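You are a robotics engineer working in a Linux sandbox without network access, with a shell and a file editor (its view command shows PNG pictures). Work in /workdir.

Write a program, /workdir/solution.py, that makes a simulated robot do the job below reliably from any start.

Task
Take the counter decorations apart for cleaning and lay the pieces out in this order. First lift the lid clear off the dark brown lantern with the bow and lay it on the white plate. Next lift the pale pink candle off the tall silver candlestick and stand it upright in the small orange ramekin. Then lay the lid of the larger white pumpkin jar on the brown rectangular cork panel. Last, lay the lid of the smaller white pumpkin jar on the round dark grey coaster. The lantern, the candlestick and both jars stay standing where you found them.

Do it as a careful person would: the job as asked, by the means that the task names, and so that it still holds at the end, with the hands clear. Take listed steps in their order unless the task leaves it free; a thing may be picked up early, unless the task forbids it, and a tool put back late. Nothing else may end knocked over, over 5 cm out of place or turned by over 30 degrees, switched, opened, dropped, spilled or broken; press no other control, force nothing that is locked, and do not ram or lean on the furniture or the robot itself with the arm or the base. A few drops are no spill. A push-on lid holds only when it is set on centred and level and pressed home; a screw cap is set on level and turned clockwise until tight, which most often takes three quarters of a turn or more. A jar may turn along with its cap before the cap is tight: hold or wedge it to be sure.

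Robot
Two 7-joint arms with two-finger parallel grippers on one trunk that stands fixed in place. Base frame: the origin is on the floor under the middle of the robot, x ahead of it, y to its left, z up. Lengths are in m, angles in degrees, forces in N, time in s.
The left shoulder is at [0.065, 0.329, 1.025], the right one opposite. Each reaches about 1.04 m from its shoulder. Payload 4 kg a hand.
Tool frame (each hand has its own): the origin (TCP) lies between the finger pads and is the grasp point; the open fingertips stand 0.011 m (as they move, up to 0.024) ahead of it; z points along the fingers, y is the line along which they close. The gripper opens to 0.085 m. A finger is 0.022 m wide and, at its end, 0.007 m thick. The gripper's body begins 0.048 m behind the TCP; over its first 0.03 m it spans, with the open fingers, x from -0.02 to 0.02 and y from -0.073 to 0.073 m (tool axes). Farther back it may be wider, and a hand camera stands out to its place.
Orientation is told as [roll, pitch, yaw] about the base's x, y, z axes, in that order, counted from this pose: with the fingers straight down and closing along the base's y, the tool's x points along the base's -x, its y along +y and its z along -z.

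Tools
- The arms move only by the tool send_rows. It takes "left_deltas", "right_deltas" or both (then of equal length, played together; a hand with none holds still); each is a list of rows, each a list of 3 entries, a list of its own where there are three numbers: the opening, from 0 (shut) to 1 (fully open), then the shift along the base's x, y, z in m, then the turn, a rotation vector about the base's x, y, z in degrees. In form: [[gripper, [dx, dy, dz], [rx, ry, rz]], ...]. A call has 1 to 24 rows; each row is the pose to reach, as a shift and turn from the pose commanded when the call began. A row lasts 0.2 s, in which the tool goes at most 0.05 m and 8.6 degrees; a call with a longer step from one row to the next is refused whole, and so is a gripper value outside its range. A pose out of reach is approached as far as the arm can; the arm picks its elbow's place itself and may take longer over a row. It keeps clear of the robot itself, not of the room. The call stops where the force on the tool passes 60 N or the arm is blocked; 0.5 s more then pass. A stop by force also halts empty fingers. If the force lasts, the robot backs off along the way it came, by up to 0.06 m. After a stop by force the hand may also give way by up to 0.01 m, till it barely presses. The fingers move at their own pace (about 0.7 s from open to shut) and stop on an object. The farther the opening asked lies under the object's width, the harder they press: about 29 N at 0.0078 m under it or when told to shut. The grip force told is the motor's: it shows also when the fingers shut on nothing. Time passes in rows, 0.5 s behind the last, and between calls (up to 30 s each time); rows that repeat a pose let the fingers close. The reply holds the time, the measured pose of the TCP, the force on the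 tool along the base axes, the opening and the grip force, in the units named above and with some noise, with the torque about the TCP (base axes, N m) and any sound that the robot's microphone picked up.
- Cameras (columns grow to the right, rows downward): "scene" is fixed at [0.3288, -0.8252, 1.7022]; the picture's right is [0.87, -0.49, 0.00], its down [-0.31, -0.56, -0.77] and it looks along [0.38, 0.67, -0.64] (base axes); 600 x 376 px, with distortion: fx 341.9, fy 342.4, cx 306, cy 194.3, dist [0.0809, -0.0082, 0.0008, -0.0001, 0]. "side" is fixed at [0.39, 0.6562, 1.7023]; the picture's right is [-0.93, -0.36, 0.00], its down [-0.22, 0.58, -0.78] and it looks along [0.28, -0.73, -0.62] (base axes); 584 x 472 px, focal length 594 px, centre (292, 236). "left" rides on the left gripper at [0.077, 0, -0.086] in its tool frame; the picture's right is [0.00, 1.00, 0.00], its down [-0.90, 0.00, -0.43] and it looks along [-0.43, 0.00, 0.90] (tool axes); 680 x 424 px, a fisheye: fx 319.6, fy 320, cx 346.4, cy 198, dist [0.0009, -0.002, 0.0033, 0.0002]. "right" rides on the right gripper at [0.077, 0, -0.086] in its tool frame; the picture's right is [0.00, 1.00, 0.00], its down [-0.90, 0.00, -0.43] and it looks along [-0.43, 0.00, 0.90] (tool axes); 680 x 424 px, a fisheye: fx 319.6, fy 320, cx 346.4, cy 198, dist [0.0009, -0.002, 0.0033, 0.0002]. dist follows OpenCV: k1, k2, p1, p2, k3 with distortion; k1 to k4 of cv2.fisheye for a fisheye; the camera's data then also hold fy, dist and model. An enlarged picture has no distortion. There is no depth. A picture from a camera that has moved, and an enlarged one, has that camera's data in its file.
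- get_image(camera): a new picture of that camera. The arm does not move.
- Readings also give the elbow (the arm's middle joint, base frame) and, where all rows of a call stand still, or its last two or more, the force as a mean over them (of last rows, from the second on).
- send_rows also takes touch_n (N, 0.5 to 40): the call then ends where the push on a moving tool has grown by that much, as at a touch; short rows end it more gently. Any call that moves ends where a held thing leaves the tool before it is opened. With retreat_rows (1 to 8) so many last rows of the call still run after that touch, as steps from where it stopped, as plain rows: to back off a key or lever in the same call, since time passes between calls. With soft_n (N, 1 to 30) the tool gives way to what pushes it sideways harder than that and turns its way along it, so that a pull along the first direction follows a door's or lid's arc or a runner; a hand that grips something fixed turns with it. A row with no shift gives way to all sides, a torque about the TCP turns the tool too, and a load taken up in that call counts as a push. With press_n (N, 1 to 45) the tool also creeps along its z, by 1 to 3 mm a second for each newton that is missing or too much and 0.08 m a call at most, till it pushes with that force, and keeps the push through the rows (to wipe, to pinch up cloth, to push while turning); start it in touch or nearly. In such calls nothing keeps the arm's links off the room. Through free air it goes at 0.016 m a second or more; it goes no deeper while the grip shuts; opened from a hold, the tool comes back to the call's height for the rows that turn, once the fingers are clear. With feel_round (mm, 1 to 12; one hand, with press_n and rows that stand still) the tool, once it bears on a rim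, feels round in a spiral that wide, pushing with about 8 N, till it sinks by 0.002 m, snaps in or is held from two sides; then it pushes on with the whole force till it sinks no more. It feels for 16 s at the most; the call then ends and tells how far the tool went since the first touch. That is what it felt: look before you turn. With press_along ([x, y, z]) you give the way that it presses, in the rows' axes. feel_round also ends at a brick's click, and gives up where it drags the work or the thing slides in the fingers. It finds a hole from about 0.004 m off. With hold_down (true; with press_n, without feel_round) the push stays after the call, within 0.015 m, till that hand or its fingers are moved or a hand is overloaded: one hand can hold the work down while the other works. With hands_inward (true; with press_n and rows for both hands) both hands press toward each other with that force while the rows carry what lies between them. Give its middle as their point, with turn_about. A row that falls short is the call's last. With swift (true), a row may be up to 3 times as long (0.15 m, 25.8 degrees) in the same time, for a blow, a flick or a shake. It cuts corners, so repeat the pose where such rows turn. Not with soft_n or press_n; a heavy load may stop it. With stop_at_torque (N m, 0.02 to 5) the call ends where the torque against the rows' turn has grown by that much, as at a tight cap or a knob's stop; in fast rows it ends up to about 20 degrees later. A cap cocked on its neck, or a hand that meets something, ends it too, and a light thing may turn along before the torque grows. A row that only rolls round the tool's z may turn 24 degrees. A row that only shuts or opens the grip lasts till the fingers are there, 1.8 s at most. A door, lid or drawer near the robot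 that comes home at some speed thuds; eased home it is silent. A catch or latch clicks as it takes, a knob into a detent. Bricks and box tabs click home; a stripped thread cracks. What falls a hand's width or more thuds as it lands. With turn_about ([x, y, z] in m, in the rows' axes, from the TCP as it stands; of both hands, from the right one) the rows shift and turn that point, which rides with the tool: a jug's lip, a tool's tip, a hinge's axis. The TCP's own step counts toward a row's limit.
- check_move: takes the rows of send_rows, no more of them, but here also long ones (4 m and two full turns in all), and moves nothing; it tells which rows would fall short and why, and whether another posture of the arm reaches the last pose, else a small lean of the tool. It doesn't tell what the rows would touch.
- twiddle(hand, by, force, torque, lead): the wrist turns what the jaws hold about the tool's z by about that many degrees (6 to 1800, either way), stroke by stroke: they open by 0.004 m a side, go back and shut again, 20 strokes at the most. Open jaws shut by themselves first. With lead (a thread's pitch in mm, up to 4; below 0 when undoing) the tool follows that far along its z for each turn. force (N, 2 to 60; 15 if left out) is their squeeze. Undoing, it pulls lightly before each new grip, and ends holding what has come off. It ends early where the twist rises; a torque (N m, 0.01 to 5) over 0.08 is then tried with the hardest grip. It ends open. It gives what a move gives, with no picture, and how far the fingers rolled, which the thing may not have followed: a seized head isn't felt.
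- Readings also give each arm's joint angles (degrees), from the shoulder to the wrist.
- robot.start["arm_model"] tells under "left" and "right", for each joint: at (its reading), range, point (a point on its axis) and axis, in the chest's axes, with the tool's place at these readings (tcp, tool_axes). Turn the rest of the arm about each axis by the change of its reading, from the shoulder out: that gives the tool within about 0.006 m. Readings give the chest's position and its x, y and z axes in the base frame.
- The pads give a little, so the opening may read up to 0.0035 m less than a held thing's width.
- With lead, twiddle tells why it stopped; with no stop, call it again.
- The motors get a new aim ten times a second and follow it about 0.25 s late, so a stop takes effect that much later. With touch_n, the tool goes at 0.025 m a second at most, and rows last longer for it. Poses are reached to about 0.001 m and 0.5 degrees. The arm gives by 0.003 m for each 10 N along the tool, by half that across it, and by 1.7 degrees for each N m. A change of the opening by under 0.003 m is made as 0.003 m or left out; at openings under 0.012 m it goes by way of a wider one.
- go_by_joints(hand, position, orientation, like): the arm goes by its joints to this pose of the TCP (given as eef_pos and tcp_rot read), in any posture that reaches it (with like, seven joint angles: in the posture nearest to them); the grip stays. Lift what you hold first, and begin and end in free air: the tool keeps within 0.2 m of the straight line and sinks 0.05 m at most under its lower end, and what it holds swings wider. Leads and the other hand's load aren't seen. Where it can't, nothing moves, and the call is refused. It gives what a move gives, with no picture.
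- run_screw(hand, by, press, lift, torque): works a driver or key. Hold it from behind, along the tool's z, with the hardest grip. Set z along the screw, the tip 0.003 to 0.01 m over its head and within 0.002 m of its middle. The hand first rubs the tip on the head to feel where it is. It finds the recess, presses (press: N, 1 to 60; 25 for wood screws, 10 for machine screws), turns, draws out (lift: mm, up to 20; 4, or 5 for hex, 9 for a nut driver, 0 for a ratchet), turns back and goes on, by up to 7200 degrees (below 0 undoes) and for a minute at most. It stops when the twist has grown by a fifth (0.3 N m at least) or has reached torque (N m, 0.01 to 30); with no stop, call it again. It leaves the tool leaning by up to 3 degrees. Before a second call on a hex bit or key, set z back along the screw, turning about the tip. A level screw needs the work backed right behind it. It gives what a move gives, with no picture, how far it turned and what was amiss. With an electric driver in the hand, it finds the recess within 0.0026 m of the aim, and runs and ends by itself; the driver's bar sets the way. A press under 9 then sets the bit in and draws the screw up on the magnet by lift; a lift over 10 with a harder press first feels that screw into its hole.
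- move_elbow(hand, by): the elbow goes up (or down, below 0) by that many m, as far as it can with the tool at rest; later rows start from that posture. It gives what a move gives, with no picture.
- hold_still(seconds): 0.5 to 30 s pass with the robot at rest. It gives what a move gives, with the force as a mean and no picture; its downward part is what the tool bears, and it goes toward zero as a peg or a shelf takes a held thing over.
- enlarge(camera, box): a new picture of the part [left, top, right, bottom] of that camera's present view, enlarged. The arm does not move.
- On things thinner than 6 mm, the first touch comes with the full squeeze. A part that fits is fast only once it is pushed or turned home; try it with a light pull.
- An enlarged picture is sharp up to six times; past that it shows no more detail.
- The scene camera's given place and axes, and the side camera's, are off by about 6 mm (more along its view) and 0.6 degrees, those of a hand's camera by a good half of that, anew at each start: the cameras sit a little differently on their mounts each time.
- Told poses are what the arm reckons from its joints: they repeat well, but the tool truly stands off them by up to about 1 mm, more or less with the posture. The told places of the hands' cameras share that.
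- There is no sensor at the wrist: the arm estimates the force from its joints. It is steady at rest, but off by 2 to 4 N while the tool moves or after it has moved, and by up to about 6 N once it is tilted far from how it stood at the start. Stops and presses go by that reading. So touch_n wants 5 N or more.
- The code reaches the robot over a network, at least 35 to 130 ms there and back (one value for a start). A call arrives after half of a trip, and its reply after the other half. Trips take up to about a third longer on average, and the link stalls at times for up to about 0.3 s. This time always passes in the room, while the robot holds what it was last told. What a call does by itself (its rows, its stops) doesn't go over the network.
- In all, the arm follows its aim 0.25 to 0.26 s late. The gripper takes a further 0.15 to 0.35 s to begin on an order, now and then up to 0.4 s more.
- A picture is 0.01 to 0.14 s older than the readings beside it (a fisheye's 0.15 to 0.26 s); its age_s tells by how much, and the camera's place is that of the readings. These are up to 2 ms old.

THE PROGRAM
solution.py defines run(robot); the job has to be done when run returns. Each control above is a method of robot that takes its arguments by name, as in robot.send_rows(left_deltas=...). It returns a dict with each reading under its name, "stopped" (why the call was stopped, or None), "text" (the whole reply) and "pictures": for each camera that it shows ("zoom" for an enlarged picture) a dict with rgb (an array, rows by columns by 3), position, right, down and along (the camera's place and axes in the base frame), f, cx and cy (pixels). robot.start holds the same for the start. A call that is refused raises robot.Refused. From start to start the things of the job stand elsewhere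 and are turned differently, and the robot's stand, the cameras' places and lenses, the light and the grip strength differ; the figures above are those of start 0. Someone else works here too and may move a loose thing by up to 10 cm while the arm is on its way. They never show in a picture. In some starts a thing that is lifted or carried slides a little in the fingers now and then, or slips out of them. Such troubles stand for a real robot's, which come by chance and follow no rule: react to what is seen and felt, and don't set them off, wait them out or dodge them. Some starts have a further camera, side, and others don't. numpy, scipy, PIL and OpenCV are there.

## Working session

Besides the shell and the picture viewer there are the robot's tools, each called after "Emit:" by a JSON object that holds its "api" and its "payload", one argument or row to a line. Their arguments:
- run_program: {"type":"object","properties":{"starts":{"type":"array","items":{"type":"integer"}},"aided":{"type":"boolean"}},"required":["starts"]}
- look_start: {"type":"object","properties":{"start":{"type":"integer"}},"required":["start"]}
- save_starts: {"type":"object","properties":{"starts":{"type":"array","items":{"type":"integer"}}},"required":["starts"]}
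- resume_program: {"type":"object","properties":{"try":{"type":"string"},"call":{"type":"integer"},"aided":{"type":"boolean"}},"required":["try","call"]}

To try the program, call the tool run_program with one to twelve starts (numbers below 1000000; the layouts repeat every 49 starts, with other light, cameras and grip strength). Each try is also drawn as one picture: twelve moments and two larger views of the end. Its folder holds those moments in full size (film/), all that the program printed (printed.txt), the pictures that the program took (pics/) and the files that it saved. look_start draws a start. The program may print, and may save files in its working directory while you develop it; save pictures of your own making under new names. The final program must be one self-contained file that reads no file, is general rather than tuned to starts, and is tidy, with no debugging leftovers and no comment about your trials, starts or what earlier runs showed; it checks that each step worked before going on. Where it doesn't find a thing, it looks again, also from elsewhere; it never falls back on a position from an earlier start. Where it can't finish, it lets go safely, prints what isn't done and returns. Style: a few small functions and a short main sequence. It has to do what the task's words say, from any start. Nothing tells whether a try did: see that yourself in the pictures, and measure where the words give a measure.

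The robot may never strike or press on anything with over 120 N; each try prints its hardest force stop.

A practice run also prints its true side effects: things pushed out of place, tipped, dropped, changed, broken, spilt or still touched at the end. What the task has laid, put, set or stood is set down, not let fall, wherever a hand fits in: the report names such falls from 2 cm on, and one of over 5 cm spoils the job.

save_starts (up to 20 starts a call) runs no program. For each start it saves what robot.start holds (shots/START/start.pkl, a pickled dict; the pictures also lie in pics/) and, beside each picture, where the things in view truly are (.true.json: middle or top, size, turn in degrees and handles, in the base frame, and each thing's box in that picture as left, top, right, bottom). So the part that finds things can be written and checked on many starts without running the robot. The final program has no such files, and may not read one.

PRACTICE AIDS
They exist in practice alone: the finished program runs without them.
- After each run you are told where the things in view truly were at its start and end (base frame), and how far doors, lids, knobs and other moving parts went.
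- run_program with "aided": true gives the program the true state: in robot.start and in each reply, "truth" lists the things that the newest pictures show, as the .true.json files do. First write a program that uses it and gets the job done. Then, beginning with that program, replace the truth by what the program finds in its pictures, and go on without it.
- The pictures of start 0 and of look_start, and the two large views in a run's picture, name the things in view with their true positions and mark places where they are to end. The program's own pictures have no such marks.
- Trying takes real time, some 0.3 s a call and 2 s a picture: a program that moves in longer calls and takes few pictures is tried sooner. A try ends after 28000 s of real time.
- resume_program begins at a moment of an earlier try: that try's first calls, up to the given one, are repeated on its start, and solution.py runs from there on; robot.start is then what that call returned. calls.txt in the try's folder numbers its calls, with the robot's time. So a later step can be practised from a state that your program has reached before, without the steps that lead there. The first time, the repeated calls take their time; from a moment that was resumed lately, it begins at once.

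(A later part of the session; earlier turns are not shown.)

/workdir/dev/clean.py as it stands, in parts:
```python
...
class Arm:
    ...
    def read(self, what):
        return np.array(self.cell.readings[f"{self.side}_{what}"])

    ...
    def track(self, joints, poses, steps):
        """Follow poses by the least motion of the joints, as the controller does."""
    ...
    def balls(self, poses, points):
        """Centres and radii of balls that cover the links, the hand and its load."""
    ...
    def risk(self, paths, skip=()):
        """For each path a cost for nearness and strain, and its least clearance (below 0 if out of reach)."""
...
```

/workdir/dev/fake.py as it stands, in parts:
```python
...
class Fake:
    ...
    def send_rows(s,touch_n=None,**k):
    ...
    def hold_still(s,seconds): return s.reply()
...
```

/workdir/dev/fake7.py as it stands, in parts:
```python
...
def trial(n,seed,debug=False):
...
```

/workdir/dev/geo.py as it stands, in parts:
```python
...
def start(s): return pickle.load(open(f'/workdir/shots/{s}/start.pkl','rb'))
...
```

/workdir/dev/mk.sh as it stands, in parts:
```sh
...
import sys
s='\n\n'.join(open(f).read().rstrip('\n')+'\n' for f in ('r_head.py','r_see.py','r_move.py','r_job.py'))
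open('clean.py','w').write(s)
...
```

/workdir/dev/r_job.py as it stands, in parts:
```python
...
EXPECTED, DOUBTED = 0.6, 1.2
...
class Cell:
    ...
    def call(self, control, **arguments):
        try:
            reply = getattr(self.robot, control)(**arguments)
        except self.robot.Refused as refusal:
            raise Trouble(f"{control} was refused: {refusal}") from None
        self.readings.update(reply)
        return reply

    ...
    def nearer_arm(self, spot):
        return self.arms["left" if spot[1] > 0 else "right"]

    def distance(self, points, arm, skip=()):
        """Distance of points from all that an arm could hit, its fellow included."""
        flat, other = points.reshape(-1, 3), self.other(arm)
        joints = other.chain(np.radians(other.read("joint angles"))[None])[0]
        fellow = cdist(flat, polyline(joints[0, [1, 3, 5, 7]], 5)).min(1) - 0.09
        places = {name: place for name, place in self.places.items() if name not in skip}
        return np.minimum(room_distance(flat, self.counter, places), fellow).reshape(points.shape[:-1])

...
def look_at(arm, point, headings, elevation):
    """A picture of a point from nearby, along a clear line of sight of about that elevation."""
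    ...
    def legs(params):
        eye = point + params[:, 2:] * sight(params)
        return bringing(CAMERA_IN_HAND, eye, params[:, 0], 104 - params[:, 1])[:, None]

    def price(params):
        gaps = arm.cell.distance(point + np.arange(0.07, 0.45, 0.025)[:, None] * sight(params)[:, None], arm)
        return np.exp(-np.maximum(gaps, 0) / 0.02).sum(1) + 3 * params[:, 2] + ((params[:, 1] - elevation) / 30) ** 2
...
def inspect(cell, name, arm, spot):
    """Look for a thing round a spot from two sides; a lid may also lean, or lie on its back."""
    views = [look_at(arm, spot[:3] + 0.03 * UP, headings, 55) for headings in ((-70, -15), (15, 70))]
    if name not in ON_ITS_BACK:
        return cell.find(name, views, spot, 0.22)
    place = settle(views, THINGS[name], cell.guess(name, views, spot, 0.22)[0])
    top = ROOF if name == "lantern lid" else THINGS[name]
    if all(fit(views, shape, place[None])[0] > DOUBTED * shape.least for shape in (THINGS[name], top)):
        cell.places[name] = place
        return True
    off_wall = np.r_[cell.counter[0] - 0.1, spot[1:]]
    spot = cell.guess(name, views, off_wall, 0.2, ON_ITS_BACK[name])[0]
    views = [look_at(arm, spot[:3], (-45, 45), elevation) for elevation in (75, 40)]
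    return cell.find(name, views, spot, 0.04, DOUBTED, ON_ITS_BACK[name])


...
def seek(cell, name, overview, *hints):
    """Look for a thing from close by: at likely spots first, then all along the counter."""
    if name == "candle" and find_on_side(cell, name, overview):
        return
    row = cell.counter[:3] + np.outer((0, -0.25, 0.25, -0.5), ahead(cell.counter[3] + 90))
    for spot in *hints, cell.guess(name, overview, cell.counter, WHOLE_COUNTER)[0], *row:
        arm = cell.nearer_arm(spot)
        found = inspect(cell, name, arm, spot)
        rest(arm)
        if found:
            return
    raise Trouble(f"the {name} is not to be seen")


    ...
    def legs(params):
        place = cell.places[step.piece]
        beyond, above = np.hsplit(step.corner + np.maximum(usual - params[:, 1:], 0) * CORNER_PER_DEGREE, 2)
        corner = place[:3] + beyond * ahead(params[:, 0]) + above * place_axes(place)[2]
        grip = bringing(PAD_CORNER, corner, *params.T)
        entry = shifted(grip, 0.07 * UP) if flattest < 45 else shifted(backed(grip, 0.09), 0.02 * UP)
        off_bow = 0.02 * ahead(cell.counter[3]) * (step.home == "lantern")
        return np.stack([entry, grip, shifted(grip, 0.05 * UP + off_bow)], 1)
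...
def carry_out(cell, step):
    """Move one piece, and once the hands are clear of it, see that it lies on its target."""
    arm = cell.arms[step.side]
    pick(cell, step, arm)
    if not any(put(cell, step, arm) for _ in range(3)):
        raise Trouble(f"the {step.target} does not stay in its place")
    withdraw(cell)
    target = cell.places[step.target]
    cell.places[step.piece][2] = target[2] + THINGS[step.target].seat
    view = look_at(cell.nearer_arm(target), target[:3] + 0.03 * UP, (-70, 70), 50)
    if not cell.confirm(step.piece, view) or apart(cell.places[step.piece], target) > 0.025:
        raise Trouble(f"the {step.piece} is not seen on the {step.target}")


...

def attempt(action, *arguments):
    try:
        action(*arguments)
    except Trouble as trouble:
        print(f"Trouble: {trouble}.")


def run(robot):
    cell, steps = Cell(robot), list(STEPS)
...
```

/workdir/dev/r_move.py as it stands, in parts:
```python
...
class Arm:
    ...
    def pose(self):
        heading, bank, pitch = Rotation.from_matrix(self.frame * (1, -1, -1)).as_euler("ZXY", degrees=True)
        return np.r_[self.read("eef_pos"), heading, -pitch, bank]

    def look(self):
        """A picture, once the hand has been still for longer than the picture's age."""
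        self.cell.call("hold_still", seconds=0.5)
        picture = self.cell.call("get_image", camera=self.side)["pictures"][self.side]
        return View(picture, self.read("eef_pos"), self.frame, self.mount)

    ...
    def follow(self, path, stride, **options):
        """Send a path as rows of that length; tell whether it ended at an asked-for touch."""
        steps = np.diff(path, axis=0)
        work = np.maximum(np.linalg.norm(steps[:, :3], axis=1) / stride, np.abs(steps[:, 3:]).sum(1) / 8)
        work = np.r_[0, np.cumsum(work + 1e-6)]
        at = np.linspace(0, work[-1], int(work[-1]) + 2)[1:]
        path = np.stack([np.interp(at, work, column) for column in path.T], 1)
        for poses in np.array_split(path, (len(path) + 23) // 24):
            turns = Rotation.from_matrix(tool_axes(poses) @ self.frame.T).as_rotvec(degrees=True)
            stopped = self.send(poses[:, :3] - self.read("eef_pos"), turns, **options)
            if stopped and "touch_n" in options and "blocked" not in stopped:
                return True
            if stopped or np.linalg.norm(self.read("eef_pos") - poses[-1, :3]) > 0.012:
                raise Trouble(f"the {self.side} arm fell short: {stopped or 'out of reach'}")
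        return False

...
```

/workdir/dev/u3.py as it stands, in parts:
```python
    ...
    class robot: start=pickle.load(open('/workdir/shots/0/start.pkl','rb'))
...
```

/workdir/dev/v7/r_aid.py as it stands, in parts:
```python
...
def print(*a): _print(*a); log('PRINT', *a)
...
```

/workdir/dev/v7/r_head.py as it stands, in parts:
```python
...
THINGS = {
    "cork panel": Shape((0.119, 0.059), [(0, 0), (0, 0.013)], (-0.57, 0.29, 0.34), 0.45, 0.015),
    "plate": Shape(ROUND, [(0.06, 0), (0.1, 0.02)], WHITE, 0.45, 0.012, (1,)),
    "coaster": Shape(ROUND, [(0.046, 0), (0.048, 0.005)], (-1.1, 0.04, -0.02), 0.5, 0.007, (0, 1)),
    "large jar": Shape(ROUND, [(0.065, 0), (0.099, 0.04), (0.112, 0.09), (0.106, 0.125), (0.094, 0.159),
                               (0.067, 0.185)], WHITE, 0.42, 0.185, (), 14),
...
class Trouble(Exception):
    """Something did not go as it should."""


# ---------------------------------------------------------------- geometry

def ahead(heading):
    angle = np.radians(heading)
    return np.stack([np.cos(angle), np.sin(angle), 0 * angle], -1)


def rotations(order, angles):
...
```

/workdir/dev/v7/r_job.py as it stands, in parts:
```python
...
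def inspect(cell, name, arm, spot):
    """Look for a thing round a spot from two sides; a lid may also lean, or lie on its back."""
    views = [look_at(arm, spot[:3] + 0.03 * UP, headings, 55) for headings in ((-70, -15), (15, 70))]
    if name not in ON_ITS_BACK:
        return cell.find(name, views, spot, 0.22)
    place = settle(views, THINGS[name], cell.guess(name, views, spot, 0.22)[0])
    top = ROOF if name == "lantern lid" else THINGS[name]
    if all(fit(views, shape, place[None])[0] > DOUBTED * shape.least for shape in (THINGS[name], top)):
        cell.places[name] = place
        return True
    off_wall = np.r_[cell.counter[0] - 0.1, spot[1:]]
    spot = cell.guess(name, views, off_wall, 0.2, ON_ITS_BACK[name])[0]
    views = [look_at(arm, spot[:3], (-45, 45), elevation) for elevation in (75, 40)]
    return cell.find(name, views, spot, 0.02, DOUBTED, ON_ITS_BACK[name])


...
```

```bash
cd /workdir/dev && cat > fake9.py <<'P'
from fake2 import *
import fake7
mk=fake7.make
def make2(n):
    g,r=mk(n); A=g['Arm']; ch=A.choose
    def choose(arm,legs,ranges,price,skip=()):
        try: return ch(arm,legs,ranges,price,skip)
        except g['Trouble']:
            cell=arm.cell
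            best=g['minimise'](lambda p:arm.risk(g['polyline'](legs(p)),skip)[0]+price(p),*zip(*ranges))[None]
            path=g['polyline'](legs(best)); j=np.radians(arm.read('joint angles'))[None]
            for q in list(g['arc'](arm.pose,path[:,:1],np.zeros((2,6)),6).transpose(1,0,2)[1:])+list(path.transpose(1,0,2)[:5]):
                j,pts,m=arm.track(j,q,2); c,rad=arm.balls(q,pts); gp=(cell.distance(c,arm,skip)-rad)[0]
            k=np.argsort(gp)[:2]; print('    ',best[0],np.degrees(j[0]).round(),'miss',m,'ball',k,(c[0,k[0]]-np.r_[cell.places['lantern'][:2],.915]).round(2),gp[k].round(3))
            raise
    A.choose=choose; return g,r
fake7.make=make2
np.set_printoptions(suppress=True,precision=3,linewidth=200)
for s in eval(sys.argv[1]): fake7.trial(s%20,s)
P
(OMP_NUM_THREADS=1 timeout 570 python3 fake9.py '[4,6,8,12,14,16]' > a0.txt 2>&1 & OMP_NUM_THREADS=1 timeout 570 python3 fake9.py '[1,5,7,11,13,10]' > a1.txt 2>&1; wait); cat a0.txt a1.txt | cut -c1-160
```

```text
     [0.055  8.4978] [ 23.  59.  36.  34. -30.  84.   4.] miss [0.] ball [ 6 17] [-0.07  0.03  0.33] [-0.006 -0.001]
4 mid rel L [0.13 0.01] toward -8 there is no room for the left hand | 
     [ 0.0492 16.0045] [  9.  75.  58.   2. -68.  92.  27.] miss [0.0848] ball [5 4] [-0.06  0.06  0.24] [-0.046 -0.03 ]
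6 mid rel L [ 0.23 -0.09] toward -45 there is no room for the left hand | 
     [  0.055  -11.8348] [175. -73. 121.   2.  71. 105.  95.] miss [0.0096] ball [6 7] [-0.06  0.11  0.28] [-0.018 -0.01 ]
8 mid rel L [0.09 0.18] toward -87 there is no room for the left hand | 
     [  0.035  -14.3892] [164. -64. 110.  48.  72.  95.  86.] miss [0.] ball [ 7 20] [-0.01  0.12  0.32] [-0.016 -0.008]
12 mid rel L [0.1  0.13] toward -112 there is no room for the left hand | 
     [ 0.0399 -9.526 ] [  2.  86.   1.   2. -12. 117. -89.] miss [0.2519] ball [5 6] [-0.09  0.11  0.14] [-0.013 -0.008]
14 mid rel L [0.15 0.05] toward 78 there is no room for the left hand | 
     [ 0.0511 20.    ] [162. -64. 118.  41.  40.  77.  39.] miss [0.] ball [ 7 25] [0.   0.22 0.31] [-0.02  -0.011]
16 mid rel L [0.16 0.1 ] toward -55 there is no room for the left hand | 
     [  0.055  -18.5338] [   0.   55.  -19.   44.   13.   65. -174.] miss [0.] ball [7 8] [-0.02  0.13  0.33] [-0.013 -0.003]
1 mid rel L [0.19 0.07] toward 162 there is no room for the left hand | 
     [ 0.055  14.1277] [173. -74. 107.   2.  58. 108.  98.] miss [0.012] ball [25 26] [0.14 0.19 0.11] [-0.012 -0.012]
5 mid rel L [0.09 0.18] toward -96 there is no room for the left hand | 
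     [ 0.035  11.5015] [175. -74. 109.   2.  59. 108. 100.] miss [0.0118] ball [20  6] [0.06 0.04 0.18] [-0.02  -0.017]
7 mid rel L [0.09 0.04] toward -99 there is no room for the left hand | 
     [0.035  6.1933] [166. -73. 107.   2.  67. 108. 109.] miss [0.0187] ball [24 23] [0.17 0.26 0.09] [-0.013 -0.013]
11 mid rel L [0.13 0.24] toward -97 there is no room for the left hand | 
     [ 0.035  -2.5233] [149. -72.  86.  43.  81. 103. 166.] miss [0.] ball [22 21] [0.04 0.22 0.04] [-0.004 -0.003]
13 mid rel L [0.03 0.25] toward -179 there is no room for the left hand | 
     [  0.055  -10.1567] [175. -68. 111.  31.  71.  98.  96.] miss [0.1091] ball [5 6] [-0.08  0.11  0.29] [-0.016 -0.015]
10 mid rel L [ 0.13 -0.02] toward -126 there is no room for the left hand | 
```

```bash
cd /workdir/dev && mkdir -p v7_candle && cp r_*.py v7_candle/ && cp v7/r_{see,move,job,head}.py . && python3 - <<'P'
def sub(f,a,b):
    s=open(f).read(); assert s.count(a)==1,(f,a,s.count(a)); open(f,'w').write(s.replace(a,b))
sub('r_job.py','spot, 0.02, DOUBTED','spot, 0.04, DOUBTED')
sub('r_job.py','''    view = look_at(cell.nearer_arm(target)''','''    cell.places[step.piece][2] = target[2] + THINGS[step.target].seat
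    view = look_at(cell.nearer_arm(target)''')
sub('r_job.py','found = inspect(cell, name, arm, spot)','found = attempt(inspect, cell, name, arm, spot)')
sub('r_job.py','''def attempt(action, *arguments):
    try:
        action(*arguments)
    except Trouble as trouble:
        print(f"Trouble: {trouble}.")


''','')
sub('r_head.py','''    """Something did not go as it should."""
''','''    """Something did not go as it should."""


def attempt(action, *arguments):
    """An action's result, or None if it ran into trouble."""
    try:
        return action(*arguments)
    except Trouble as trouble:
        print(f"Trouble: {trouble}.")
''')
P
./mk.sh; cat > /workdir/solution.py <<'P'
def run(robot):
    print(robot.start["text"][:1500])
P
```

```text
(no output)
```

Emit:
{"api": "resume_program", "payload": {
  "try": "052_start106",
  "call": 60,
  "aided": true
}}

```text
start 106: the program ran to its end; ended at 159 s after 0 calls; force stops 0; side effects: stick candle is still touched; picture: runs/053_start106/film.png
truly, at the start (base frame, m): lantern lid middle [0.67, 0.25, 1.154], turned -90.0 degrees; side plate middle [0.65, 0.03, 0.925], turned -90.0 degrees; mauve cone candle middle [0.67, 0.42, 1.265], turned -90.0 degrees; orange ramekin middle [0.955, 0.12, 0.938], turned -48.0 degrees; large pumpkin jar lid middle [0.93, -0.08, 1.131], turned -90.0 degrees; blistered cork panel middle [0.67, -0.16, 0.922], turned 0.0 degrees; small pumpkin jar lid middle [0.9, -0.295, 1.111], turned -90.0 degrees; slate coaster middle [0.611, -0.349, 0.918], turned 28.0 degrees; brown candle lantern middle [0.662, 0.25, 1.057], turned -90.0 degrees; silver candlestick middle [0.67, 0.42, 1.065], turned -90.0 degrees; sewing basket lid middle [0.679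, -0.59, 1.094], turned to -0.0 degrees (shut 0.0, open 100.0); wicker sewing basket middle [0.68, -0.59, 0.997], turned -90.0 degrees
truly, at the end (base frame, m): lantern lid middle [0.651, 0.029, 0.952], turned -90.0 degrees; side plate middle [0.65, 0.03, 0.925], turned -90.0 degrees; mauve cone candle middle [0.961, 0.12, 1.022], turned -132.0 degrees; orange ramekin middle [0.955, 0.12, 0.938], turned -48.0 degrees; large pumpkin jar lid middle [0.93, -0.08, 1.131], turned -90.0 degrees; blistered cork panel middle [0.67, -0.16, 0.922], turned 0.0 degrees; small pumpkin jar lid middle [0.9, -0.295, 1.111], turned -90.0 degrees; slate coaster middle [0.611, -0.349, 0.918], turned 28.0 degrees; ribbed green jar middle [1.02, 0.28, 1.027], turned -90.0 degrees; large pumpkin jar middle [0.93, -0.08, 1.007], turned -90.0 degrees; lantern candle middle [0.67, 0.25, 0.991], turned -100.0 degrees; brown candle lantern middle [0.662, 0.25, 1.057], turned -90.0 degrees; potpourri jar middle [0.86, 0.455, 1.0], turned -90.0 degrees; silver candlestick middle [0.67, 0.42, 1.065], turned -90.0 degrees; small pumpkin jar middle [0.9, -0.295, 0.998], turned -90.0 degrees
truly, parts that move: sewing basket lid turns from 0 (shut) to 100 (open) degrees: -0 at the start, -0 to -0 on the way, -0 at the end; baking cabinet top drawer slides from 0 (shut) to 420 (open) mm: 0 at the start, 0 to 0 on the way, 0 at the end; china cupboard right door turns from 0 (shut) to 100 (open) degrees: 0 at the start, 0 to 0 on the way, 0 at the end
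clock: 159.0
left_eef_pos: [0.3, 0.3301, 1.3002]
left_tcp_rot: [0.0, 60.1, -179.8]
left_wrist_force: [0.0, 2.6, -1.1]
left_wrist_torque: [-0.29, -0.09, -0.44]
left_width: 0.0605
left_finger_force: 0.1
left_joint angles: [31.3, -46.4, -2.7, 109.9, 30.3, 65.2, -33.7]
left_elbow: [-0.1979, 0.4932, 1.315]
right_eef_pos: [0.9616, 0.1206, 1.0355]
right_tcp_rot: [2.0, 78.8, -170.2]
right_wrist_force: [1.7, -0.7, -2.8]
right_wrist_torque: [0.09, 0.16, 0.27]
right_width: 0.0255
right_finger_force: 35.4
right_joint angles: [38.1, 78.9, 37.1, 14.3, 26.3, 24.1, -64.4]
right_elbow: [0.39, -0.0801, 1.1019]
right joints allow a turn about the tool's z of: [120.0, -240.0]
chest position: [0.0, -0.0, 1.0248]
chest axes: [[1.0, 0.0, -0.0001], [0.0, 1.0, 0.0], [0.0001, 0.0, 1.0]]
```

```bash
cat > /workdir/solution.py <<'P'
import numpy as np
def run(robot):
    r = robot.hold_still(seconds=1); print(r["right_eef_pos"], r["right_joint angles"])
    for k in range(2):
        d = np.array([0.960, 0.121, 1.048]) - r["right_eef_pos"]
        r = robot.send_rows(right_deltas=[[0, d.tolist(), [0, 0, 0]]]); print(r["right_eef_pos"], r["right_tcp_rot"], r["right_joint angles"], r["stopped"], r["text"].split("\n")[0][:200])
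P
```

```text
(no output)
```

Emit:
{"api": "resume_program", "payload": {
  "try": "052_start106",
  "call": 60,
  "aided": true
}}

```text
start 106: the program ran to its end; ended at 163 s after 3 calls; force stops 0; side effects: stick candle is still touched; picture: runs/054_start106/film.png
truly, at the start (base frame, m): lantern lid middle [0.67, 0.25, 1.154], turned -90.0 degrees; side plate middle [0.65, 0.03, 0.925], turned -90.0 degrees; mauve cone candle middle [0.67, 0.42, 1.265], turned -90.0 degrees; orange ramekin middle [0.955, 0.12, 0.938], turned -48.0 degrees; large pumpkin jar lid middle [0.93, -0.08, 1.131], turned -90.0 degrees; blistered cork panel middle [0.67, -0.16, 0.922], turned 0.0 degrees; small pumpkin jar lid middle [0.9, -0.295, 1.111], turned -90.0 degrees; slate coaster middle [0.611, -0.349, 0.918], turned 28.0 degrees; brown candle lantern middle [0.662, 0.25, 1.057], turned -90.0 degrees; silver candlestick middle [0.67, 0.42, 1.065], turned -90.0 degrees; sewing basket lid middle [0.679, -0.59, 1.094], turned to -0.0 degrees (shut 0.0, open 100.0); wicker sewing basket middle [0.68, -0.59, 0.997], turned -90.0 degrees
truly, at the end (base frame, m): lantern lid middle [0.651, 0.029, 0.952], turned -90.0 degrees; side plate middle [0.65, 0.03, 0.925], turned -90.0 degrees; mauve cone candle middle [0.96, 0.122, 1.035], turned -134.0 degrees; orange ramekin middle [0.955, 0.12, 0.938], turned -48.0 degrees; large pumpkin jar lid middle [0.93, -0.08, 1.131], turned -90.0 degrees; blistered cork panel middle [0.67, -0.16, 0.922], turned 0.0 degrees; small pumpkin jar lid middle [0.9, -0.295, 1.111], turned -90.0 degrees; slate coaster middle [0.611, -0.349, 0.918], turned 28.0 degrees; ribbed green jar middle [1.02,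 0.28, 1.027], turned -90.0 degrees; large pumpkin jar middle [0.93, -0.08, 1.007], turned -90.0 degrees; lantern candle middle [0.67, 0.25, 0.991], turned -100.0 degrees; brown candle lantern middle [0.662, 0.25, 1.057], turned -90.0 degrees; potpourri jar middle [0.86, 0.455, 1.0], turned -90.0 degrees; silver candlestick middle [0.67, 0.42, 1.065], turned -90.0 degrees; small pumpkin jar middle [0.9, -0.295, 0.998], turned -90.0 degrees
truly, parts that move: sewing basket lid turns from 0 (shut) to 100 (open) degrees: -0 at the start, -0 to -0 on the way, -0 at the end
[0.9611, 0.1204, 1.0489] [38.5, 77.9, 38.4, 15.6, 26.1, 23.1, -65.4]
[0.9604, 0.1211, 1.0467] [0.1, 79.8, -171.8] [38.7, 77.9, 38.9, 16.0, 26.3, 22.8, -66.1] None clock: 162.2
[0.9598, 0.1218, 1.0483] [-0.1, 79.7, -172.1] [38.8, 77.8, 38.7, 15.9, 26.2, 23.0, -65.9] None clock: 163.0
```

```bash
cd /workdir/dev && python3 - <<'P'
def sub(f,a,b):
    s=open(f).read(); assert s.count(a)==1,(f,a,s.count(a)); open(f,'w').write(s.replace(a,b))
sub('r_move.py','''            if stopped or np.linalg.norm(self.read("eef_pos") - poses[-1, :3]) > 0.012:
''','''            if not stopped and self.short_of(poses[-1]) > 0.004:
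                self.cell.call("hold_still", seconds=1)  # a stretched arm lags behind its rows
            if stopped or self.short_of(poses[-1]) > 0.012:
''')
sub('r_move.py','''    def look(self):''','''    def short_of(self, pose):
        return np.linalg.norm(self.read("eef_pos") - pose[:3])

    def look(self):''')
P
./mk.sh r_aid.py && timeout 300 python3 fake2.py 3
```

```text
== start 3 43s [0.011, 0.014, 0.017, 0.019, 0.02]
```

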